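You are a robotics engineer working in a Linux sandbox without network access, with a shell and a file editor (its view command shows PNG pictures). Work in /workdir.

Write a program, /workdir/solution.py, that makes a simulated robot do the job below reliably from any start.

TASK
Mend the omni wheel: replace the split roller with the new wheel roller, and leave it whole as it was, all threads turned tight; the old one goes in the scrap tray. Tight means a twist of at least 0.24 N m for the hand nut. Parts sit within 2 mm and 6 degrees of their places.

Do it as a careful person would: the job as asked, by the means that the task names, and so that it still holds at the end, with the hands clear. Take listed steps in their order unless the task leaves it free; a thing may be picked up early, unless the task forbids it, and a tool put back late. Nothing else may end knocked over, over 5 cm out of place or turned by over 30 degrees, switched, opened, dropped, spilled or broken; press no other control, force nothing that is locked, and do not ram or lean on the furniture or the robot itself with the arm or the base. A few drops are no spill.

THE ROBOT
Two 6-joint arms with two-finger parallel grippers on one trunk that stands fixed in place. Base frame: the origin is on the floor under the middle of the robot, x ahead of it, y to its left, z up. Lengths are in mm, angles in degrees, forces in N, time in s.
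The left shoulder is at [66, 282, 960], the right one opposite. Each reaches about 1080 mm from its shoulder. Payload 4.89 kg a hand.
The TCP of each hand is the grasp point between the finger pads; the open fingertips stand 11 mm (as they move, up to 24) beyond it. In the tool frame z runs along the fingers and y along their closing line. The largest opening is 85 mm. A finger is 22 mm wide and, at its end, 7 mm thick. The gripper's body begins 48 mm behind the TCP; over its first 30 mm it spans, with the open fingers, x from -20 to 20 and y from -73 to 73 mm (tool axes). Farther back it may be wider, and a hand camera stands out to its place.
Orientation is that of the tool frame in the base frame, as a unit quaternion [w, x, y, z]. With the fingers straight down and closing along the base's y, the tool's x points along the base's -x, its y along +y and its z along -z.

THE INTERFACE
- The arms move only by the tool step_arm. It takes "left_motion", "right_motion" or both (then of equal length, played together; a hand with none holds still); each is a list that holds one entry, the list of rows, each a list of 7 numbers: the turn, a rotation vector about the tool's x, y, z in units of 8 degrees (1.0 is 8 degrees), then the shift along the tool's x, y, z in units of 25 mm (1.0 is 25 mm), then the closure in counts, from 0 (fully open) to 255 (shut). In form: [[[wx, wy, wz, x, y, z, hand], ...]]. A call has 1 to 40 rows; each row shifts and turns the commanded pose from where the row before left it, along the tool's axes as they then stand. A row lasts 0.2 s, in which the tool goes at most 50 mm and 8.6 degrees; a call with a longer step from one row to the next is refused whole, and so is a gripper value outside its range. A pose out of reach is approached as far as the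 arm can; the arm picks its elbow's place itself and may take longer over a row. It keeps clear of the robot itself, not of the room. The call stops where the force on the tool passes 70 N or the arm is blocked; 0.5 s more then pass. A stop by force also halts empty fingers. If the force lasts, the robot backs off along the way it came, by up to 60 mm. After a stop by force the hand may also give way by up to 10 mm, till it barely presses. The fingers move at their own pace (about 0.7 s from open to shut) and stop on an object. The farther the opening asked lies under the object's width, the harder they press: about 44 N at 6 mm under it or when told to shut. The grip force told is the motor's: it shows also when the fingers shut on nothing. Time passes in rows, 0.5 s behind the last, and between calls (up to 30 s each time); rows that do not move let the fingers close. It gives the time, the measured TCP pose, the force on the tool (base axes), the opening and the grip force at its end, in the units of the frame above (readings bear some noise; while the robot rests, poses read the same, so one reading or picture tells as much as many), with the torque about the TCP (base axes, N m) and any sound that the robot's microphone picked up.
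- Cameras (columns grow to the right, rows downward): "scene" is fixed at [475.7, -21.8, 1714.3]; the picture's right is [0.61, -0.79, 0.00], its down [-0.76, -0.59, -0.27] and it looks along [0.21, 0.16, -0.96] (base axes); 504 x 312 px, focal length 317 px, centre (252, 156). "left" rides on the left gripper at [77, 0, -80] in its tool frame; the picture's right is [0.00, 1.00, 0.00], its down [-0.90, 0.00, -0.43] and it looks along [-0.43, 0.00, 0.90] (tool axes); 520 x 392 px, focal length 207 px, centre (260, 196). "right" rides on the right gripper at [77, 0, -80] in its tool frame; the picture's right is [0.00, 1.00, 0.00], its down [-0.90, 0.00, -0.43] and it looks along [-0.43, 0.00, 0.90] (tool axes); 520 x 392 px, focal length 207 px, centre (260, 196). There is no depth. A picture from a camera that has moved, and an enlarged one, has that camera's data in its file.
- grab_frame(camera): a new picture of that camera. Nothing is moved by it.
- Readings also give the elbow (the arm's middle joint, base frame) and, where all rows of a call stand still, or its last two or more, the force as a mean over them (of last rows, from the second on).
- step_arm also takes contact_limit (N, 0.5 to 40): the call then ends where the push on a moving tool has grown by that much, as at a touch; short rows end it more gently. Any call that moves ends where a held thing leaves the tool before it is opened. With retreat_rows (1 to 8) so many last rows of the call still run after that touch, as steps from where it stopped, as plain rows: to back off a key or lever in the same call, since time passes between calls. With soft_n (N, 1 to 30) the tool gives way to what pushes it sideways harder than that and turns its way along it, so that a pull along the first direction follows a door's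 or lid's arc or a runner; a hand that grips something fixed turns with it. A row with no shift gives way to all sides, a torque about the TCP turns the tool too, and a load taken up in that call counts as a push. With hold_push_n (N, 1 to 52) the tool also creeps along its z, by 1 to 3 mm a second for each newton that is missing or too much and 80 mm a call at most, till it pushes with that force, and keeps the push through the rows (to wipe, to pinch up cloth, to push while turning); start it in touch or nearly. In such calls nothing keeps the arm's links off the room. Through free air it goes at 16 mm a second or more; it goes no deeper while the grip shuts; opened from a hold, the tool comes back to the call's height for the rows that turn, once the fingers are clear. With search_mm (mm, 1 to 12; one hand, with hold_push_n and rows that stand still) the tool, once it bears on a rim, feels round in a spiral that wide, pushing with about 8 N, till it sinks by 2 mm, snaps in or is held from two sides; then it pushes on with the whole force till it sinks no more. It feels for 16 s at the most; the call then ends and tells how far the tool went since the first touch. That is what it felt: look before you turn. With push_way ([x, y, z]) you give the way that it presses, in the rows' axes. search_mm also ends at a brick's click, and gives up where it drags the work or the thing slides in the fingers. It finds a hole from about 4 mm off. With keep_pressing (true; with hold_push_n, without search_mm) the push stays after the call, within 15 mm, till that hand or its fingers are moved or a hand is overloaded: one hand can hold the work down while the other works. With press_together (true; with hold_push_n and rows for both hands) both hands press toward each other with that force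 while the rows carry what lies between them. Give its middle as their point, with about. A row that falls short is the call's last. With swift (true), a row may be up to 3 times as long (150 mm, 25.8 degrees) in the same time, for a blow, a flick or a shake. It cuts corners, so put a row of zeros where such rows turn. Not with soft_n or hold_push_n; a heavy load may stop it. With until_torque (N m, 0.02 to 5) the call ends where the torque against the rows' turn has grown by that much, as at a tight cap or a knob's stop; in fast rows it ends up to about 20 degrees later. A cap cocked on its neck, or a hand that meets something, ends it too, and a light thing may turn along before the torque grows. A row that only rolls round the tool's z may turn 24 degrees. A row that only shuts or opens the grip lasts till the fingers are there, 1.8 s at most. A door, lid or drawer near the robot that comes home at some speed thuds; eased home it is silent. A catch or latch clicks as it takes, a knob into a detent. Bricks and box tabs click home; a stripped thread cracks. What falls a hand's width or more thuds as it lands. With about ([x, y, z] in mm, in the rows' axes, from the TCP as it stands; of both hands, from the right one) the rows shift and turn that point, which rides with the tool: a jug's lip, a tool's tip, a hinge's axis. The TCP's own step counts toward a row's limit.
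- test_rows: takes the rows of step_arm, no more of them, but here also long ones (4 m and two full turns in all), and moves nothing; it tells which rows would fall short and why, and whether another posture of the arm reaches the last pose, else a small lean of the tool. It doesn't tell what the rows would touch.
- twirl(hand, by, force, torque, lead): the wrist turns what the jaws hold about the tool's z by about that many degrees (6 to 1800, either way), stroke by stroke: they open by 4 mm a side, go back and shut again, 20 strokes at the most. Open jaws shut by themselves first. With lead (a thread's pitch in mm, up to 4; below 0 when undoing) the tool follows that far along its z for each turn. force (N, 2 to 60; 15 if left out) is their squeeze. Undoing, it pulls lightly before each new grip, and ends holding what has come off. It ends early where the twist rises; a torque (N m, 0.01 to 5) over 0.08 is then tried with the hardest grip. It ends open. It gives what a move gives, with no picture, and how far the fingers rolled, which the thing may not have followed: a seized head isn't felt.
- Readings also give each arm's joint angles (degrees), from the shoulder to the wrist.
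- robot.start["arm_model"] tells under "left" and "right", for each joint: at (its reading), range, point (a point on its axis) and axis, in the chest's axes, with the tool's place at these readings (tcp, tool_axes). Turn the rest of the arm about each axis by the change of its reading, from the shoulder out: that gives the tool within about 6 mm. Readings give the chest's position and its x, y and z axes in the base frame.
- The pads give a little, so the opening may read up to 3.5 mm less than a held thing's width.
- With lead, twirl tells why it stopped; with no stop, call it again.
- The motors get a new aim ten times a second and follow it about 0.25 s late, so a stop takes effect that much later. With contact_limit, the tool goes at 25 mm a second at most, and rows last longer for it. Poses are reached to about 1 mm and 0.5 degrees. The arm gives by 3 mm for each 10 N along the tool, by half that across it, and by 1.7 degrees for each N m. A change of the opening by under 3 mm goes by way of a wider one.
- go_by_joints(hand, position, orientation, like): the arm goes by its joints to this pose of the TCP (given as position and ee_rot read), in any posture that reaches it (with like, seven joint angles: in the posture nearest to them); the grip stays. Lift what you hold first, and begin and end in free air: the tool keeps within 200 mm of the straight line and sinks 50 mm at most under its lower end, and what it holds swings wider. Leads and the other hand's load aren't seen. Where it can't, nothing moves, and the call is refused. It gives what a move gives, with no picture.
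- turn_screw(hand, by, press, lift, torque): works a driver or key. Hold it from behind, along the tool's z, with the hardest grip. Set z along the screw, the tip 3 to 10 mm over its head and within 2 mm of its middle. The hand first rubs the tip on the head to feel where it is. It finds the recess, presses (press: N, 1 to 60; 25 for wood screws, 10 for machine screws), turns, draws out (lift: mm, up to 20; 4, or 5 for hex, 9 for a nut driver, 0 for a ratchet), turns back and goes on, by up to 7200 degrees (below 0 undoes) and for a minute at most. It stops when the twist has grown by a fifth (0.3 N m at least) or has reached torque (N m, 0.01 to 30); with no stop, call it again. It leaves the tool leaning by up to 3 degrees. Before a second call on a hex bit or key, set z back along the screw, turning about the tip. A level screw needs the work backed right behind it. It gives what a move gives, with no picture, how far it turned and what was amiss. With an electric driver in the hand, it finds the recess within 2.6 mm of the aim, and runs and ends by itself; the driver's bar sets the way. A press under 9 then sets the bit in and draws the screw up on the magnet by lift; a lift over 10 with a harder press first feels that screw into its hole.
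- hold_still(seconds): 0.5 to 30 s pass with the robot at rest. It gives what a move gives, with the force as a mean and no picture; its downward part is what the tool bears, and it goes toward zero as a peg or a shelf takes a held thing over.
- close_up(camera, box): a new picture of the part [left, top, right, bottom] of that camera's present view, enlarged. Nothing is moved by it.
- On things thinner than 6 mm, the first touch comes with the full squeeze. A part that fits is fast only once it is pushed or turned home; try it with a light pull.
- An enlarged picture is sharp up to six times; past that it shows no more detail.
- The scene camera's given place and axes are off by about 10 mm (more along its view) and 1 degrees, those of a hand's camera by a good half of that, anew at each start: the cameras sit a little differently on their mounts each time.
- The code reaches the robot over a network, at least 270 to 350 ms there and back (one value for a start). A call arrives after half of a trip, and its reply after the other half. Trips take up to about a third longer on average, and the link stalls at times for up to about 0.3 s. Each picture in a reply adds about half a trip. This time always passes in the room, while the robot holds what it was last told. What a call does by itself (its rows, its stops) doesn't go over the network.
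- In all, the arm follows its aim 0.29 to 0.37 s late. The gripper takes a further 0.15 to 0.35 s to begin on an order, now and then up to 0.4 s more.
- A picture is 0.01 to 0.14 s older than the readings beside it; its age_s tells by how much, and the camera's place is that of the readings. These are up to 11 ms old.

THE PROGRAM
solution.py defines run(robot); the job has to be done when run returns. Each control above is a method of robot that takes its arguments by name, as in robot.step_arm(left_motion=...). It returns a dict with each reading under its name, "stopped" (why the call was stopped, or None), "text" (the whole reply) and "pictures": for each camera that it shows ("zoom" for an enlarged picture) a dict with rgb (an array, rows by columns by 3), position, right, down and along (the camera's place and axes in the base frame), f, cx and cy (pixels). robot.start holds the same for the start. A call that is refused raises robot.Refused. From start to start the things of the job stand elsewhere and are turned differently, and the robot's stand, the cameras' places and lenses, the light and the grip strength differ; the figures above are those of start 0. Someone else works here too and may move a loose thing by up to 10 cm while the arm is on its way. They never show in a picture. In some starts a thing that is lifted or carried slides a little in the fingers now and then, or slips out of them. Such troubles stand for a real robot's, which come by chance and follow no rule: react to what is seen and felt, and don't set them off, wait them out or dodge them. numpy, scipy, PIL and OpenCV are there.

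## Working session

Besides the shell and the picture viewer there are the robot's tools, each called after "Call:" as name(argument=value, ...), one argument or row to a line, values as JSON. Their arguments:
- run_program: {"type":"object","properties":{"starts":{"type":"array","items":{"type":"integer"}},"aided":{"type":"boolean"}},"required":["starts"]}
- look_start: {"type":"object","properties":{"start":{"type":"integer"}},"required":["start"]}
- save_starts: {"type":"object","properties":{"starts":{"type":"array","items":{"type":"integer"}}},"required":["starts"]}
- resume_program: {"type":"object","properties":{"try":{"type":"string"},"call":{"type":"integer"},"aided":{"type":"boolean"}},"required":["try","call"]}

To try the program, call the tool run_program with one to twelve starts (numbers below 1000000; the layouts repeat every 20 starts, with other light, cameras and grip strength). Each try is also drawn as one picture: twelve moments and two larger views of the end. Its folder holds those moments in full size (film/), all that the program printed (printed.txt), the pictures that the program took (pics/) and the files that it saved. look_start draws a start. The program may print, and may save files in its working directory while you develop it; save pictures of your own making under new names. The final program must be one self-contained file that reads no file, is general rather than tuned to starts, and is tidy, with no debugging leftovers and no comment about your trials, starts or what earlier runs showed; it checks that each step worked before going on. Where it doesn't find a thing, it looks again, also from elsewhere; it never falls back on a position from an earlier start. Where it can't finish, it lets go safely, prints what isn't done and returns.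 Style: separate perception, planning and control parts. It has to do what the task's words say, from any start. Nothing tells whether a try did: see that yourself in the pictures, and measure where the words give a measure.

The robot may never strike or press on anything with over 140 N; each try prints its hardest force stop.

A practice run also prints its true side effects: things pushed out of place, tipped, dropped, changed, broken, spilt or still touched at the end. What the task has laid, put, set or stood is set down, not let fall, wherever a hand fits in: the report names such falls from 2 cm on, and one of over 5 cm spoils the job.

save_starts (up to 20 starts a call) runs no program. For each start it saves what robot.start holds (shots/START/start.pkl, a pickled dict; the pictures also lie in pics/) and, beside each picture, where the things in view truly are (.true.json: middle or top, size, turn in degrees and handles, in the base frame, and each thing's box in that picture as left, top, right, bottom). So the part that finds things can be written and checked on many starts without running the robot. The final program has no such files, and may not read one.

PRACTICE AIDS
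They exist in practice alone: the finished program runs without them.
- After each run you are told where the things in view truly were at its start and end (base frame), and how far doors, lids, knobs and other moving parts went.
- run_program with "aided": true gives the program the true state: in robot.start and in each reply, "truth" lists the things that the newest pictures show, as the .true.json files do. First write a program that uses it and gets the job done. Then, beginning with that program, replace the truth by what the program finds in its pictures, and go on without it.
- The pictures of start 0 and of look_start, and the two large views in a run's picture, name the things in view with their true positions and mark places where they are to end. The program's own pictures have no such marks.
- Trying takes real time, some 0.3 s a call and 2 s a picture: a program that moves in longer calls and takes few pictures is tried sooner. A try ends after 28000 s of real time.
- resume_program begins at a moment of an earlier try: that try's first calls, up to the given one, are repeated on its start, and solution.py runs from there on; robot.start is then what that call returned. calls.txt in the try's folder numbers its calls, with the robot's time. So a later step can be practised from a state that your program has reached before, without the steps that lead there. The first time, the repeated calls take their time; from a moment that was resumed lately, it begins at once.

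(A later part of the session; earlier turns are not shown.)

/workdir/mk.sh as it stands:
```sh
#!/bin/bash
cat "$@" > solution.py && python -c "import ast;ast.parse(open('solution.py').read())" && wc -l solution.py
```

```bash
cd /workdir && ls && cat b.sh && wc -l src/*.py && cat src/50_job.py
```

```text
an1.py
b.sh
e1.py
e2.py
e3.py
ed.py
ev.py
good_022
good_024
lg.py
lib0.py
lint.py
main.py
mk.sh
mock.py
mont.py
pics
pk.py
rect.py
runs
shots
solution.py
src
start0
t10.py
t11.py
t12.py
t13.py
t14.py
t15.py
t16.py
t17.py
t18.py
t19.py
t2.py
t3.py
t4.py
t5.py
t6.py
t7.py
t8.py
t9.py
t_cal.py
t_dim.py
t_dim2.py
t_lib.py
tools_list.py
v
vw.py
x_dbg.py
x_drop.py
x_full.py
x_main.py
x_slip.py
x_slip2.py
x_t.py
x_util.py
#!/bin/bash
# b.sh [dbg files]
./mk.sh src/[0-9]*.py "$@"
  119 src/00_head.py
  125 src/10_parts.py
  395 src/20_vision.py
   73 src/30_plan.py
  136 src/40_hand.py
  580 src/50_job.py
 1428 total
# =============================================================================
# The job
# =============================================================================

HOVER = 42.0             # the tool looks at a part from this far over its grasp
STROKE = 300.0           # the nut's turn with each grip
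TIGHT = 0.38             # the twist aimed for, well over the 0.24 N m asked
TRIES = 4


class Job:
    """The steps of the repair, with what is known of the bench."""

    def __init__(self, robot):
        self.robot = robot
        self.hands = [Hand(robot, "left"), Hand(robot, "right")]
        self.eyes = {hand: Eye(hand) for hand in self.hands}
        self.hand, self.helper = self.hands
        self.hub = None          # its x axis passes through the split roller's bay
        self.first_yaw = None    # the hub's, as it was found
        self.where = {}          # each thing's pose as last known
        self.held = None         # the pose of the worker's load in its tool frame
        self.holding_down = False

    def steps(self):
        return [("find the wheel, the new roller and the tray", self.survey),
                *((f"take off the {part.name}", partial(self.lay_aside, part)) for part in STACK),
                ("put the split roller in the scrap tray", partial(self.shift, OLD_ROLLER, self.scrap)),
                ("fit the new roller", partial(self.shift, NEW_ROLLER, self.fit_roller)),
                ("put back the cover", partial(self.shift, COVER, self.fit_on_square)),
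                ("put back the sprocket", partial(self.shift, SPROCKET, self.fit_on_square)),
                ("screw the hand nut tight", partial(self.shift, NUT, self.fit_nut)),
                ("push on the hub cap", partial(self.shift, CAP, self.fit_cap)),
                ("check the wheel and the tray", self.final_check)]

    @property
    def eye(self):
        return self.eyes[self.hand]

    @property
    def bench_z(self):
        return self.hub.p[2] - HUB_HEIGHT

    def seat(self, part):
        return self.hub @ part.seat

    def mounted(self, part):
        return flat_distance(self.where[part].p, self.seat(part).p) < 6

    def things(self, but=None):
        """The middle and the radius of each thing known."""
        return [(self.hub.p, HUB.radius)] + [(pose.p, CRADLE_RADIUS if part is NEW_ROLLER else part.radius)
                                             for part, pose in self.where.items() if part is not but]

    def loose_grasp(self, part):
        return grasp_pose(self.hand, part, self.where[part], self.things(but=part))

    # --- looking -------------------------------------------------------------

    def wheel_sightings(self):
        """Likely places of the wheel: from the first pictures, then from other viewpoints."""
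        def scene(reply):
            view = View(reply["pictures"]["scene"])
            return view.balance(view.bench_colour())

        def likely(views):
            found = sorted((spot_wheel(view, USUAL_BENCH_Z) for view in views), key=lambda item: -item[0])
            return [point for score, point in found if score > 0.55]

        yield from likely([scene(self.robot.start)])
        yield from likely([eye.look() for eye in self.eyes.values()])
        for hand, other in zip(self.hands, self.hands[::-1]):
            for x, y in ((500, 300), (700, 150), (500, 0)):
                other.move(parking_pose(other))
                hand.move(tool_at([x, y * hand.sign, HIGH_Z], 0))
                yield from likely([self.eyes[hand].look(), scene(self.robot.grab_frame(camera="scene"))])

    def find_wheel(self):
        for hand in self.hands:
            hand.move(hand.pose.no_lower_than(HIGH_Z))
        for point in self.wheel_sightings():
            self.hand, self.helper = self.hands if point[1] > -150 else self.hands[::-1]
            self.helper.move(parking_pose(self.helper))
            self.hand.move(viewpoint(self.hand, point, 150, 10, 0, 440))
            self.eye.look()
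            pose, share = measure_wheel(self.eye.look(point, 135), point, (-40, -20, 0, 20, 40))
            if share > 0.5:
                return pose
        raise Failure("the wheel is nowhere to be seen")

    def survey(self):
        """Find the wheel, learn the camera's mount from views all round it, find the split roller."""
        self.hub = self.find_wheel()
        for _ in range(2):
            views, poses = [], []
            for station in WHEEL_TOUR:
                self.hand.move(viewpoint(self.hand, self.hub.p + 25 * UP, *station))
                view = self.eye.look(self.hub.p, 100)
                pose, share = measure_wheel(view, self.hub.p, (-12, 0, 12))
                if share > 0.5:
                    views.append(view)
                    poses.append(pose)
            if len(views) < 5:
                continue
            _, self.hub, _ = calibrate([self.eye.correct(view) for view in views], poses)
            error, hub, share = calibrate([self.eye.correct(view) for view in views], poses, self.feel_height())
            greens = green_shares(views, hub)
            if share > 0.6 and np.min(greens) < 0.3 and np.sort(greens)[1] > 0.5:
                self.eye.mount_error = error
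                self.hub = hub @ Pose.level([0, 0, 0], 45 * np.argmin(greens))
                self.first_yaw = self.hub.yaw
                self.where = {part: self.seat(part) for part in (*STACK, OLD_ROLLER)}
                for part in (NEW_ROLLER, TRAY):
                    self.where[part] = self.search(part, self.hub.p)
                return
        raise Failure("the wheel and its split roller can't be made out")

    def feel_height(self):
        """The hub's height, by a touch of the fingertips on the cap."""
        self.hand.set_opening(4)
        touch = tool_at(self.hub.p + (CAP_TOP + fingertip(4)) * UP, self.hand.yaw)
        self.travel(touch.shifted(12 * UP))
        short = self.lower(touch, 3)
        if abs(short) > 6:
            raise Failure("the hub cap is not where it was seen")
        return self.hub.p[2] + short

    def overlook(self, point):
        """Two whole pictures from high over a point of the bench, taken from opposite sides."""
        swings = sorted((-90, 90), key=lambda swing: abs(
            self.hand.easy_yaw(point) + self.hand.sign * swing - self.hand.yaw))
        views = []
        for swing in swings:
            self.travel(viewpoint(self.hand, at_height(point, self.bench_z), swing, 10, 0, 470))
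            views.append(self.eye.look())
        return views

    def pick_out(self, views, part, point):
        """The part's rough pose on the bench round that point if the views show it, else None."""
        height = CRADLE_HEIGHT if part is NEW_ROLLER else part.underside
        near = Pose.level(at_height(point, self.bench_z + height), self.where.get(part, self.hub).yaw)
        shunned = [(self.hub.p, HUB.radius + 8)] + [(pose.p, other.radius) for other, pose in self.where.items()
                                                    if other.colour == part.colour and other is not part]
        score, pose = match_part(views, part, near, 330, 2.5, shunned, "bench")
        return pose if score > 0.35 else None

    def search(self, part, near):
        """Seek a thing on the bench, from over the place where it should be and then all round."""
        around = [self.hub.p + 160 * heading(angle) for angle in (180, 90, 270, 0)]
        for point in (near, self.hub.p, *around):
            pose = self.pick_out(self.overlook(point), part, point)
            if pose:
                return pose
        raise Failure(f"the {part.name} is nowhere to be seen")

    def find_again(self, part):
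        """Seek a loose part that is not where it was last known."""
        last = self.where[part].p
        on_top = flat_distance(last, self.hub.p) < HUB.radius + 80 and self.find_on_top(part)
        return on_top or self.search(part, last)

    def locate(self, part):
        """Hover over a part that lies loose and measure it; follow it if it has been moved."""
        for _ in range(6):
            guess = self.where[part]
            self.travel(self.loose_grasp(part).shifted(HOVER * UP))
            pose = measure_part(self.eye.look(guess.p, part.radius + 28), part, guess, 22)
            self.where[part] = pose or self.find_again(part)
            if pose and flat_distance(pose.p, guess.p) < 6 and abs(nearest(pose.yaw - guess.yaw, 0)) < 15:
                return
        raise Failure(f"the {part.name} doesn't lie so that it can be taken")

    def measure_hub(self, view):
        rim = COVER if self.mounted(COVER) else HUB
        pose, share = fit_pose(view, rim, self.hub, reaches=(4.0, 2.0, 1.0, 0.5))
        if share > 0.35:
            self.hub = Pose.level(at_height(pose.p, self.hub.p[2]), pose.yaw)
        return share > 0.35

    def look_at_wheel(self, swings=(0, 90, -90)):
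        """A view from over the wheel, which also renews the hub's pose."""
        for swing in swings:
            self.travel(viewpoint(self.hand, self.hub.p + 25 * UP, swing, 0, 0, 185))
            view = self.eye.look(self.hub.p + 5 * UP, 88)
            if self.measure_hub(view):
                return view
        raise Failure("the wheel is not on its stand as it was")

    def find_in_wheel(self, part):
        """The part's pose if it is on the shaft or, for a roller, in the bay; else None."""
        if part.shape is not BARREL:
            poses = (measure_on_shaft(self.look_at_wheel((swing, swing + 20)), part, self.seat(part))
                     for swing in (0, 90))
            return next(filter(None, poses), None)
        to_bay = self.hand.sign * nearest(self.hub.yaw + 180 - self.hand.easy_yaw(self.hub.p), 0)
        view = self.look_at_wheel((np.clip(to_bay, -150, 150), 0))
        score, pose = match_part([view], part, self.seat(part), 10, 1.0)
        if score < 0.35:
            return None
        return measure_part(view, part, self.seat(part), 10) if part is NEW_ROLLER else self.seat(part)

    def find_on_top(self, part):
        """The part's pose if it has landed on top of the wheel, else None."""
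        views = []
        for swing in (120, 0, -120):
            self.travel(viewpoint(self.hand, self.hub.p + 15 * UP, swing, 0, 0, 240))
            views.append(self.eye.look(self.hub.p + 5 * UP, 125))
        return spot_on_top(views, part, self.hub, self.where[part].yaw)

    def free_spot(self, part):
        """A place for the part on the bench as it now is, with room left for those to follow."""
        views = self.overlook(self.hub.p)
        for thing in (NEW_ROLLER, TRAY):
            self.where[thing] = self.pick_out(views, thing, self.hub.p) or self.where[thing]
        waiting = [part] + [other for other in STACK if other is not part and self.mounted(other)]
        return choose_spots(views, self.hand, at_height(self.hub.p, self.bench_z), self.things(), waiting)[part]

    # --- taking --------------------------------------------------------------

    def travel(self, target):
        """Go up, across and down. A load is carried low unless it has to pass over the shaft."""
        hand, start = self.hand, self.hand.pose
        if flat_distance(start.p, target.p) < 8:
            return hand.move(target)
        low = hand.load and passing_distance(start.p, target.p, self.hub.p) > hand.load.radius + 40
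        level = max(self.hub.p[2] + (60 if low else 108), start.p[2], target.p[2])
        hand.move(start.no_lower_than(level), target.no_lower_than(level), target)

    def shift(self, part, put):
        """Take a part and put it in its next place; after a mishap find it and begin again."""
        for _ in range(TRIES):
            try:
                self.take(part)
                put(part)
                return
            except Mishap as mishap:
                print(f"{mishap}; looking for it")
                self.recover(part)
        raise Failure(f"the {part.name} keeps getting away")

    def recover(self, part):
        """Open the hand and see where the part has got to."""
        last = self.hand.pose @ self.held if self.held else self.where[part]
        self.held = None
        self.hand.set_opening(part.opening)
        self.hand.rest(2)
        self.let_wheel_go()
        self.where[part] = Pose.level(at_height(last.p, self.bench_z + part.underside), last.yaw)
        self.where[part] = self.find_in_wheel(part) or self.find_again(part)

    def take(self, part):
        self.hand.set_opening(part.opening)
        if not self.mounted(part):
            self.locate(part)
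            self.grasp(part, self.loose_grasp(part))
            return self.hand.creep(12, 6)
        pose = self.find_in_wheel(part)
        if pose is None:
            raise Mishap(f"the {part.name} is not in the wheel")
        self.where[part] = pose
        if part is CAP:
            self.pull_cap()
        elif part is NUT:
            self.unscrew_nut()
        else:
            self.grasp(part, grasp_pose(self.hand, part, pose))
        self.lift_clear(part)

    def grasp(self, part, pose):
        self.travel(pose.shifted(HOVER * UP))
        if self.hand.feel_to(pose.shifted(UP)) and self.hand.pose.p[2] > pose.p[2] + 3:
            raise Mishap(f"something is in the way of the {part.name}")
        self.hand.settle(pose)
        self.hand.grip(part)
        self.held = self.hand.pose.inverse() @ self.where[part]

    def clearance(self, part):
        """How far over its seat a part is clear of the wheel."""
        return 28.0 if part.shape is BARREL else SHAFT_LENGTH + 7 - part.seat.p[2]

    def height_over(self, pose):
        return (self.hand.pose @ self.held).p[2] - pose.p[2]

    def lift_clear(self, part):
        """Draw a part up out of the wheel; if the wheel comes along, let both down again."""
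        start = self.hand.pose
        for step in (3, 70, 70):
            missing = self.clearance(part) - self.height_over(self.seat(part))
            if missing > 0:
                self.hand.creep(min(missing, step), 6)
            if self.hand.force[2] < -2.6:
                self.lower(start, 3)
                self.let_go(part)
                raise Mishap(f"the {part.name} sticks to the wheel")

    def comes_away(self):
        """Pull too weakly to lift the wheel; tells whether the gripped part follows."""
        self.hand.press(1, 3)
        before = self.hand.pose.p[2]
        self.hand.creep(5, 2)
        return self.hand.pose.p[2] > before + 3.5 and self.hand.force[2] > -2.3

    def hold_wheel_down(self):
        helper, pose = self.helper, hold_down_pose(self.helper, self.hub)
        back = -heading(helper.yaw_at(pose))
        self.travel(tool_at(at_height(self.hub.p, 1000), bearing(back)))
        helper.set_opening(HOLD_DOWN_WIDTH)
        self.holding_down = True
        helper.move(pose.shifted(170 * back + 230 * UP), pose.shifted(45 * back + 85 * UP),
                    pose.shifted(14 * UP))
        helper.settle(pose.shifted(8 * UP))
        helper.creep(-10, 4)
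        helper.press(15, 5, keep_pressing=True)
        if helper.force[2] < 10 or abs(helper.pose.p[2] - pose.p[2]) > 4:
            raise Mishap("the helping hand is not on the cover")
        return bearing(back)

    def let_wheel_go(self):
        if self.holding_down:
            pose = hold_down_pose(self.helper, self.hub)
            back = -heading(self.helper.yaw_at(pose))
            self.hand.move(self.hand.pose.no_lower_than(self.hub.p[2] + 125))
            self.helper.release(HOLD_DOWN_WIDTH + 12)
            self.helper.move(pose.shifted(16 * UP), pose.shifted(90 * back + 45 * UP),
                             pose.shifted(200 * back + 250 * UP), parking_pose(self.helper))
            self.holding_down = False

    def pull_cap(self):
        self.grasp(CAP, tool_at(self.where[CAP].p + CAP.grip * UP, self.hold_wheel_down()))
        for newtons in (14, 16, 17):
            self.hand.press(newtons, 6, way=UP)
            if self.height_over(self.seat(CAP)) > 9:
                return self.let_wheel_go()
        raise Failure("the hub cap won't come off")

    def regrip_nut(self, end):
        """Take the nut anew with the wrist at one end (1 or -1) of its range."""
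        hand, nut = self.hand, self.where[NUT]
        yaw = nearest(nut.yaw + NUT.period / 2, hand.easy_yaw(nut.p) + end * STROKE / 2, NUT.period)
        if hand.load:
            hand.release(NUT.opening)
        hand.roll(yaw - hand.yaw, 23)
        hand.settle(tool_at(nut.p + NUT.grip * UP, yaw))
        hand.grip(NUT)
        self.held = hand.pose.inverse() @ Pose.level(nut.p, hand.yaw - NUT.period / 2)

    def turn_nut(self, degrees, rate, **options):
        """Turn it and follow it along the thread; gives how far it rose."""
        before = self.hand.pose.p[2]
        self.hand.roll(degrees, rate, **options)
        rose = self.hand.pose.p[2] - before
        height = np.clip(self.where[NUT].p[2] + rose - self.seat(NUT).p[2], 0, THREAD_LENGTH + 2)
        self.where[NUT] = Pose.level(self.seat(NUT).p + height * UP, self.hand.yaw - NUT.period / 2)
        return rose

    def unscrew_nut(self):
        over = grasp_pose(self.hand, NUT, self.where[NUT])
        self.travel(over.shifted(HOVER * UP))
        self.hand.feel_to(over)
        for _ in range(14):
            self.regrip_nut(-1)
            rose = self.turn_nut(STROKE, 22, hold_push_n=2)
            if (rose < 0.7 or self.height_over(self.seat(NUT)) > THREAD_LENGTH) and self.comes_away():
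                return
        raise Failure("the hand nut won't come off")

    # --- putting -------------------------------------------------------------

    def bring(self, part, target, clear):
        """Carry the part to clear over the target, see how it sits in the fingers, and give the
        tool pose that puts it there."""
        hand = self.hand
        for _ in range(3):
            self.travel((target @ self.held.inverse()).shifted(clear * UP))
            expected = hand.pose @ self.held
            seen = measure_held(self.eye.look(expected.p + part.waist * UP, part.radius + 14), part, expected)
            self.held = hand.pose.inverse() @ seen
            if np.linalg.norm(seen.p - expected.p) < 2.5 and (expected.inverse() @ seen).tilt < 3:
                break
        return target @ self.held.inverse()

    def lower(self, goal, newtons):
        """Let the load down to the goal until it bears; gives how far short of it that was."""
        for _ in range(3):
            self.hand.creep(min(goal.p[2] - self.hand.pose.p[2], 0) - 2, newtons, goal)
            if self.hand.force[2] > 0.4 * newtons or self.hand.pose.p[2] < goal.p[2] - 8:
                break
        return self.hand.pose.p[2] - goal.p[2]

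    def let_go(self, part):
        pose = self.hand.pose @ self.held
        self.hand.release(part.opening)
        self.where[part], self.held = Pose.level(pose.p, pose.yaw), None

    def carried_pose(self, point):
        """The level pose that the load has at this point when the wrist is at ease."""
        return Pose.level(point, (tool_at(point, self.hand.easy_yaw(point)) @ self.held).yaw)

    def lay_aside(self, part):
        self.shift(part, partial(self.set_down, self.free_spot(part)))

    def set_down(self, spot, part):
        for _ in range(TRIES):
            target = self.carried_pose(spot + part.underside * UP)
            if self.lower(self.bring(part, target, 22), 4) < 5:
                self.let_go(part)
                self.where[part] = Pose.level(at_height(self.where[part].p, target.p[2]), self.where[part].yaw)
                return self.locate(part)
            self.hand.creep(25, 6)
            spot = self.free_spot(part)
        raise Failure(f"there is no free place for the {part.name}")

    def tray_view(self):
        """A view of the tray, which also renews its pose."""
        for _ in range(4):
            tray = self.where[TRAY]
            self.travel(viewpoint(self.hand, tray.p + 15 * UP, 0, -15, 0, 200))
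            view = self.eye.look(tray.p, 130)
            score, pose = match_part([view], TRAY, tray, 60, 2.0)
            self.where[TRAY] = pose if score > 0.5 else self.search(TRAY, tray.p)
            if score > 0.5 and flat_distance(pose.p, tray.p) < 25:
                return view
        raise Failure("the scrap tray can't be made out")

    def scrap_in_tray(self):
        view = self.tray_view()
        floor = self.where[TRAY].shifted((TRAY_FLOOR + OLD_ROLLER.underside) * UP)
        return match_part([view], OLD_ROLLER, floor, 45, 1.0)[0] > 0.25

    def scrap(self, part):
        for _ in range(TRIES):
            self.tray_view()
            tray = self.where[TRAY]
            point = tray.p + (TRAY_FLOOR + part.underside) * UP
            yaw = nearest(tray.yaw + 90, self.carried_pose(point).yaw, 180)
            if self.lower(self.bring(part, Pose.level(point, yaw), 30), 4) < 8:
                self.let_go(part)
                if self.scrap_in_tray():
                    return
                raise Mishap("the split roller is not in the tray")
            self.hand.creep(20, 6)
        raise Failure("something is in the way in the scrap tray")

    def fit_roller(self, part):
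        """Lower it between the forks, giving way as its pins find the notches. Where its barrel
        meets a fork, try a little further along."""
        def seat(offset):
            yaw = nearest(self.seat(part).yaw, self.carried_pose(self.seat(part).p).yaw, 180)
            return Pose.level(self.seat(part).outer([offset, 0, 0]), yaw)

        for offset in (0, 1, -1, 0, 2, -2, 3, -3):
            self.bring(part, seat(offset), self.clearance(part))
            self.measure_hub(self.eye.look(self.hub.outer([25, 0, 0]), 75))
            self.lower(seat(offset) @ self.held.inverse(), 2.5)
            for _ in range(3):
                if 1.5 < self.height_over(seat(offset)) < 8:
                    self.hand.press(3.5, 4)
            if self.height_over(seat(offset)) < 7:
                return self.confirm(part)
            self.lift_clear(part)
        raise Failure("the new roller won't go into its forks")

    def slide_on(self, part, seat, allowed):
        """Lower a part over the shaft; tells whether it sank to within allowed of its seat."""
        goal = self.bring(part, seat, self.clearance(part))
        if self.lower(goal, 6) > allowed:
            self.hand.rest(10, hold_push_n=8, search_mm=3)
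        if self.height_over(seat) > allowed:
            self.lift_clear(part)
            return False
        return True

    def fit_on_square(self, part):
        """The cover or the sprocket. It goes back turned as it was; failing that, a step further."""
        for steps in (0, 1, -1, 2, 0):
            yaw = nearest(self.hub.yaw + steps * part.period, self.carried_pose(self.hub.p).yaw, 90)
            if self.slide_on(part, Pose.level(self.seat(part).p, yaw), 2.5):
                return self.confirm(part)
        raise Failure(f"the {part.name} won't go on the shaft")

    def fit_nut(self, part):
        if not any(self.slide_on(part, self.carried_pose(self.seat(part).p), THREAD_LENGTH + 3)
                   for _ in range(TRIES)):
            raise Failure("the hand nut won't go on the shaft")
        nut = self.hand.pose @ self.held
        self.where[NUT] = Pose.level(at_height(self.hub.p, nut.p[2]), nut.yaw)
        for _ in range(14):
            self.regrip_nut(1)
            self.turn_nut(-STROKE, 12, hold_push_n=4, until_torque=0.15)
            if self.hand.stopped and self.tighten():
                self.turn_wheel_back()
                return self.confirm(part)
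        self.let_go(part)
        raise Mishap("the hand nut doesn't take the thread")

    def tighten(self):
        """Turn on in small steps; tells whether the nut is tight, not just turning stiffly."""
        hand, tight_readings = self.hand, 0
        for step in range(25):
            if hand.yaw < hand.easy_yaw(hand.pose.p) - 168 or (step > 8 and hand.twist < 0.1):
                return False
            self.turn_nut(-2.5, 1.5)
            if hand.twist > 0.25 and self.where[NUT].p[2] > self.seat(NUT).p[2] + 4.5:
                self.let_go(NUT)
                raise Mishap("the hand nut jams on the thread")
            tight_readings += hand.twist > TIGHT
            if tight_readings == 2:
                return True
        return False

    def turn_wheel_back(self):
        """Tightening takes the wheel round within its play on the stand; undo that by the held nut."""
        for _ in range(3):
            seen = self.measure_hub(self.eye.look(self.hub.p + 5 * UP, 88))
            off = nearest(self.first_yaw - self.hub.yaw, 0)
            if not seen or not 0.4 < off < 5:
                return
            self.turn_nut(off, 0.7, hold_push_n=1)

    def fit_cap(self, part):
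        seat = self.seat(part)
        for _ in range(TRIES):
            self.lower(self.bring(part, self.carried_pose(seat.p), self.clearance(part)), 4)
            for newtons in (20, 28):
                self.hand.press(newtons, 8)
                if self.hand.heard_snap:
                    break
            if self.hand.heard_snap or (self.height_over(seat) < 2 and not self.comes_away()):
                return self.confirm(part)
            self.lift_clear(part)
        raise Failure("the hub cap won't snap on")

    def confirm(self, part):
        """Let go of a part just fitted and see that it sits in its place."""
        self.let_go(part)
        pose = self.find_in_wheel(part)
        if pose is None or np.linalg.norm(pose.p - self.seat(part).p) > 2.2:
            raise Mishap(f"the {part.name} doesn't sit right")
        self.where[part] = pose

    def final_check(self):
        views = [self.look_at_wheel((swing, swing + 20)) for swing in (0, 90, -90)]
        if np.min(green_shares(views, self.hub)) < 0.4:
            raise Failure("a roller is missing from the wheel")
        if not self.scrap_in_tray():
            self.shift(OLD_ROLLER, self.scrap)

    def withdraw(self):
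        """Put down whatever is still held, and take both hands away."""
        def put_aside():
            part = self.hand.load
            if part and self.held and self.height_over(self.seat(part)) > self.clearance(part) - 3:
                self.set_down(self.free_spot(part), part)

        def let_down():
            if self.hand.load:
                self.lower(tool_at(at_height(self.hand.pose.p, self.bench_z + 20), self.hand.yaw), 4)
                self.hand.release(self.hand.load.opening)

        def rise():
            self.hand.move(self.hand.pose.no_lower_than(HIGH_Z), parking_pose(self.hand))

        for action in (put_aside, let_down, self.let_wheel_go, rise):
            try:
                action()
            except (Failure, Mishap, self.robot.Refused) as trouble:
                print(f"while withdrawing: {trouble}")


def run(robot):
    job = Job(robot)
    to_do = job.steps()
    try:
        while to_do:
            to_do[0][1]()
            print(f"done: {to_do.pop(0)[0]}")
    except (Failure, Mishap, robot.Refused) as trouble:
        print(f"stopped because {trouble}")
        print("not done: " + "; ".join(name for name, _ in to_do))
    job.withdraw()
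```

```bash
cd /workdir && cat src/00_head.py src/10_parts.py src/30_plan.py
```

```text
"""Replace the split roller of an omni wheel.

One hand (the worker) strips the wheel, swaps the roller and builds the wheel up
again; the other (the helper) holds the wheel down while the cap is pulled off.
Lengths are in mm, angles in degrees, forces in N, torques in N m.
"""
from dataclasses import dataclass, replace
from functools import partial

import cv2
import numpy as np
from scipy import ndimage
from scipy.optimize import least_squares
from scipy.spatial.transform import Rotation

UP = np.array([0.0, 0.0, 1.0])
SHUT = 255.0
MOST_ROWS = 40


class Failure(Exception):
    """A step could not be done."""


class Mishap(Exception):
    """A part slipped or did not get to its place; it has to be found and taken again."""


# =============================================================================
# Geometry
# =============================================================================

def turn(axis, degrees):
    return Rotation.from_euler(axis, degrees, degrees=True).as_matrix()


def heading(degrees):
    return turn("z", degrees)[:, 0]


def bearing(vector):
    return float(np.degrees(np.arctan2(vector[1], vector[0])))


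def nearest(angle, to, period=360.0):
    """The angle, shifted by whole periods to lie as near as it can to another."""
    return to + (angle - to + period / 2) % period - period / 2


def flat_distance(a, b):
    return float(np.hypot(a[0] - b[0], a[1] - b[1]))


def passing_distance(start, end, point):
    """How near the straight way from start to end comes to a point, seen from above."""
    way = at_height(end - start, 0)
    return flat_distance(start + way * np.clip((point - start) @ way / (way @ way + 1e-9), 0, 1), point)


def at_height(point, z):
    return np.array([point[0], point[1], z], float)


@dataclass(frozen=True)
class Pose:
    """A frame in the base frame: its origin p and its axes, the columns of R."""
    p: np.ndarray
    R: np.ndarray

    @staticmethod
    def level(p, yaw=0.0):
        return Pose(np.array(p, float), turn("z", yaw))

    @property
    def yaw(self):
        return bearing(self.R[:, 0])

    @property
    def tilt(self):
        return float(np.degrees(np.arccos(np.clip(self.R[2, 2], -1, 1))))

    def __matmul__(self, other):
        return Pose(self.outer(other.p), self.R @ other.R)

    def inverse(self):
        return Pose(-self.p @ self.R, self.R.T)

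    def outer(self, points):
        return np.asarray(points) @ self.R.T + self.p

    def inner(self, points):
        return (np.asarray(points) - self.p) @ self.R

    def shifted(self, offset):
        return Pose(self.p + offset, self.R)

    def no_lower_than(self, z):
        return Pose(at_height(self.p, max(self.p[2], z)), self.R)

    def nudged(self, step):
        """Shifted by step[:3] and turned by the rotation vector step[3:], in its own axes."""
        return self @ Pose(np.array(step[:3], float),
                           Rotation.from_rotvec(step[3:], degrees=True).as_matrix())


def fingertip(width):
    """How far the fingertips stand beyond the TCP at this opening."""
    return float(np.interp(width, [0, 28, 36, 45, 57, 70, 85], [24, 24, 23.2, 21.9, 19.5, 16, 11]))


def tool_at(point, yaw, pitch=0.0):
    """The tool pointing down; its camera is behind it as it heads along yaw."""
    return Pose(np.array(point, float), turn("z", yaw) @ np.diag([-1.0, 1.0, -1.0]) @ turn("y", pitch))


def closure_for(width):
    return float(np.clip(3 * (85.2 - width), 0, SHUT))


# =============================================================================
# The parts
# =============================================================================

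class Shape:
    """A body lofted through closed rings of points."""

    def __init__(self, rings, top_rim_only=False):
        self.rings = np.array(rings, float)
        self.top_rim_only = top_rim_only
        self.along = np.roll(self.rings, -1, axis=1) - self.rings
        self.middles = self.rings + self.along / 2
        self.across = np.diff(self.rings, axis=0)
        axis = self.rings[-1].mean(0) - self.rings[0].mean(0)
        end = np.broadcast_to(axis, self.rings[:1].shape)
        walls = np.cross(self.along[:-1], np.diff(self.middles, axis=0))
        normals = np.concatenate([-end, walls, end])
        self.normals = normals / np.linalg.norm(normals, axis=-1, keepdims=True)

    def outline(self, eye):
        """Points, directions and outward normals of the edges that bound it, seen from eye."""
        sight = eye - self.middles
        below = np.sum(self.normals[:-1] * sight, -1) > 0
        above = np.sum(self.normals[1:] * sight, -1) > 0
        rim = below != above
        if self.top_rim_only:
            facing = np.sum(self.normals[-2] * sight[-1], -1) / np.linalg.norm(sight[-1], axis=-1)
            rim[:-1] = False
            rim[-1] |= facing > 0.2
            return self.middles[rim], self.along[rim], self.normals[:-1][rim]
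        walls, before = self.normals[1:-1], np.roll(self.normals[1:-1], 1, axis=1)
        points = self.rings[:-1] + self.across / 2
        side = ((np.sum(walls * (eye - points), -1) > 0)
                != (np.sum(before * (eye - points), -1) > 0))
        return (np.concatenate([self.middles[rim], points[side]]),
                np.concatenate([self.along[rim], self.across[side]]),
                np.concatenate([(self.normals[:-1] + self.normals[1:])[rim], (walls + before)[side]]))


def ring(radius, z, count=72):
    """A level ring; radius is a number or a function of the angle."""
    angles = np.arange(count) * 360.0 / count
    r = radius(angles) if callable(radius) else radius
    return np.stack([r * np.cos(np.radians(angles)), r * np.sin(np.radians(angles)),
                     np.full(count, float(z))], -1)


def spoked_ring(z):
    """The outline that hub and cover share; the x axis passes through a roller's bay."""
    corners = np.array([(68.3, -17.75), (52.3, -17.75), (37.0, -11.45), (37.0, 11.45), (52.3, 17.75),
                        (68.3, 17.75), *(70.65 * heading(a)[:2] for a in (18.5, 22.5, 26.5)),
                        (turn("z", 45) @ [68.3, -17.75, 0])[:2]])
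    bay = np.concatenate([np.linspace(a, b, int(np.linalg.norm(b - a) / 2) + 1, endpoint=False)
                          for a, b in zip(corners, corners[1:])])
    bay = np.column_stack([bay, np.full(len(bay), float(z))])
    return np.concatenate([bay @ turn("z", 45 * k).T for k in range(8)])


def nut_ring(z, inset=0.0):
    return ring(lambda a: 17.2 + 0.65 * np.cos(np.radians(12 * a)) - inset, z, 144)


def sprocket_ring(z):
    return ring(lambda a: np.interp(abs(nearest(a, 0, 22.5)), [0, 2.8, 5.6, 8.4, 11.25],
                                    [28.0, 25.3, 23.7, 23.2, 22.85]), z, 128)


def oblong(length, width):
    return np.array([[1, 1, 0], [-1, 1, 0], [-1, -1, 0], [1, -1, 0]]) * [length / 2, width / 2, 0]


@dataclass(frozen=True, eq=False)
class Part:
    """What is known of a thing. Its origin is the middle of its underside, or a roller's middle."""
    name: str
    colour: str
    footprint: np.ndarray        # its outline from above ...
    waist: float                 # ... at this height over the origin
    period: float                # it looks the same when turned by this much
    shape: Shape = None
    width: float = 0.0           # between the fingers
    opening: float = 0.0         # of the fingers as they come down round it
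    grip: float = 0.0            # the TCP's height over the origin
    seat: Pose = None            # its place in the hub's frame
    underside: float = 0.0       # how far it reaches below the origin

    @property
    def radius(self):
        return float(np.linalg.norm(self.footprint[:, :2], axis=1).max())


BARREL = Shape([ring(10.9 - 1.9 * t * t, 16.2 * t, 48)[:, [2, 0, 1]] for t in np.linspace(-1, 1, 25)])

CAP = Part("hub cap", "red", ring(11, 0), 7, 360,
           Shape([ring(10.9, z) for z in np.linspace(1, 11, 10)] + [ring(9.95, 13.7)]),
           width=22, opening=36, grip=26.5, seat=Pose.level([0, 0, 49.5]))
NUT = Part("hand nut", "yellow", nut_ring(0), 9, 30,
           Shape([nut_ring(3.4, 1.1), nut_ring(4.5), nut_ring(8.7), nut_ring(12.9), nut_ring(14, 1.1)]),
           width=35.3, opening=48, grip=26.5, seat=Pose.level([0, 0, 34]))
SPROCKET = Part("sprocket", "black", sprocket_ring(0), 2, 22.5,
                Shape([sprocket_ring(1), sprocket_ring(3)]),
                width=30, opening=42, grip=30, seat=Pose.level([0, 0, 18]))
COVER = Part("cover", "grey", spoked_ring(0), 5, 45,
             Shape([spoked_ring(0), spoked_ring(7)], top_rim_only=True),
             width=40, opening=52, grip=32.5, seat=Pose.level([0, 0, 0]))
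NEW_ROLLER = Part("new roller", "green", oblong(33, 20), 0, 180, BARREL,
                  width=21.5, opening=29, grip=21.5, seat=Pose.level([62, 0, -3], 90), underside=11)
OLD_ROLLER = replace(NEW_ROLLER, name="split roller", colour="olive")
HUB = Part("hub", "grey", spoked_ring(0), 0, 45,
           Shape([spoked_ring(-8), spoked_ring(0)], top_rim_only=True))
TRAY = Part("scrap tray", "red", oblong(110, 90), 24, 180)

HUB_HEIGHT = 27.0        # of the hub's top face, the origin of its frame, over the bench
SHAFT_LENGTH = 58.0      # over that face
CRADLE_HEIGHT = 17.0     # of the new roller's middle over the bench
CRADLE_RADIUS = 33.0
TRAY_FLOOR = 4.0
CAP_TOP = 64.2
THREAD_LENGTH = 10.5


def bay_middle(hub, bay):
    return hub.outer(turn("z", 45 * bay) @ NEW_ROLLER.seat.p)


# =============================================================================
# Planning
# =============================================================================

USUAL_BENCH_Z = 740.0    # where the search for the wheel begins
HIGH_Z = 1095.0          # the hands are over everything that stands on the bench
HOLD_DOWN_WIDTH = 63.0
STACK = (CAP, NUT, SPROCKET, COVER)
WHEEL_TOUR = ((150, 0, 50, 230), (150, 0, 0, 180), (60, 0, 0, 180), (0, 20, -30, 190),
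              (-30, 0, 0, 180), (-120, 0, 0, 180), (-120, -10, -50, 230))


def viewpoint(hand, point, swing, pitch, aside, distance):
    """The tool pose from which the camera looks at the point; swing is from the easy yaw."""
    yaw = hand.easy_yaw(point) + hand.sign * swing
    axes = tool_at(point, yaw, pitch).R
    camera = point + aside * heading(yaw + 90) - distance * axes @ [-0.431, 0, 0.902]
    return Pose(camera - axes @ [77, 0, -80], axes)


def parking_pose(hand):
    return tool_at([420, 400 * hand.sign, HIGH_Z], 0)


def grasp_pose(hand, part, pose, things=()):
    """Where the tool takes the part: a roller across its barrel, the nut by two lobes a side.

    Where the yaw is free, it keeps the fingers off the things, (point, radius) pairs.
    """
    def room(yaw):
        fingers = [pose.p + side * (part.opening / 2 + 7) * heading(yaw + 90) for side in (1, -1)]
        return min([24] + [flat_distance(finger, point) - radius for finger in fingers for point, radius in things])

    yaw = hand.easy_yaw(pose.p)
    if part is NUT:
        yaw = nearest(pose.yaw + NUT.period / 2, yaw, NUT.period)
    if part.shape is BARREL:
        yaw = nearest(pose.yaw, yaw, 180)
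    else:
        yaw = max(yaw + np.array([0, 30, -30, 60, -60, 90]), key=room)
    return pose @ tool_at(part.grip * UP, yaw - pose.yaw)


def hold_down_pose(helper, hub):
    """The helper leans in from its side, its fingertips on two opposite spokes of the cover."""
    yaw = nearest(hub.yaw + HUB.period / 2, -55.0 * helper.sign, HUB.period)
    axes = tool_at(hub.p, yaw, -47).R
    return Pose(hub.p + 7.5 * UP - heading(yaw) - axes @ [11, 0, fingertip(HOLD_DOWN_WIDTH)], axes)


def choose_spots(views, hand, wheel, things, parts):
    """For each part a place on bare bench near the wheel, with room for the hand all round.

    things are (point, radius) pairs of the low things known. Whatever else isn't bench may be
    tall or may be the bench's edge, and gets a wider berth.
    """
    chart = Map(views, wheel, 420, 4.0)
    bare = ndimage.binary_closing(chart.mask("bench") > 0.4, iterations=1)
    room = np.full(bare.shape, np.inf)
    for point, radius in things:
        bare |= chart.distance(point) < radius + 18
        room = np.minimum(room, chart.distance(point) - radius)
    berth = ndimage.distance_transform_edt(bare) * chart.cell
    reach = chart.distance(hand.base)
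    effort = 0.05 * chart.distance(wheel) + np.interp(reach, [0, 400, 790, 870, 1300], [400, 0, 0, 10, 440])
    spots = {}
    for part in sorted(parts, key=lambda part: -part.radius):
        spare = np.minimum(berth - max(80, part.radius + 25), room - max(52, part.radius + 15))
        _, spots[part] = chart.peak(np.minimum(spare, 8) - effort)
        room = np.minimum(room, chart.distance(spots[part]) - part.radius)
    return spots
```

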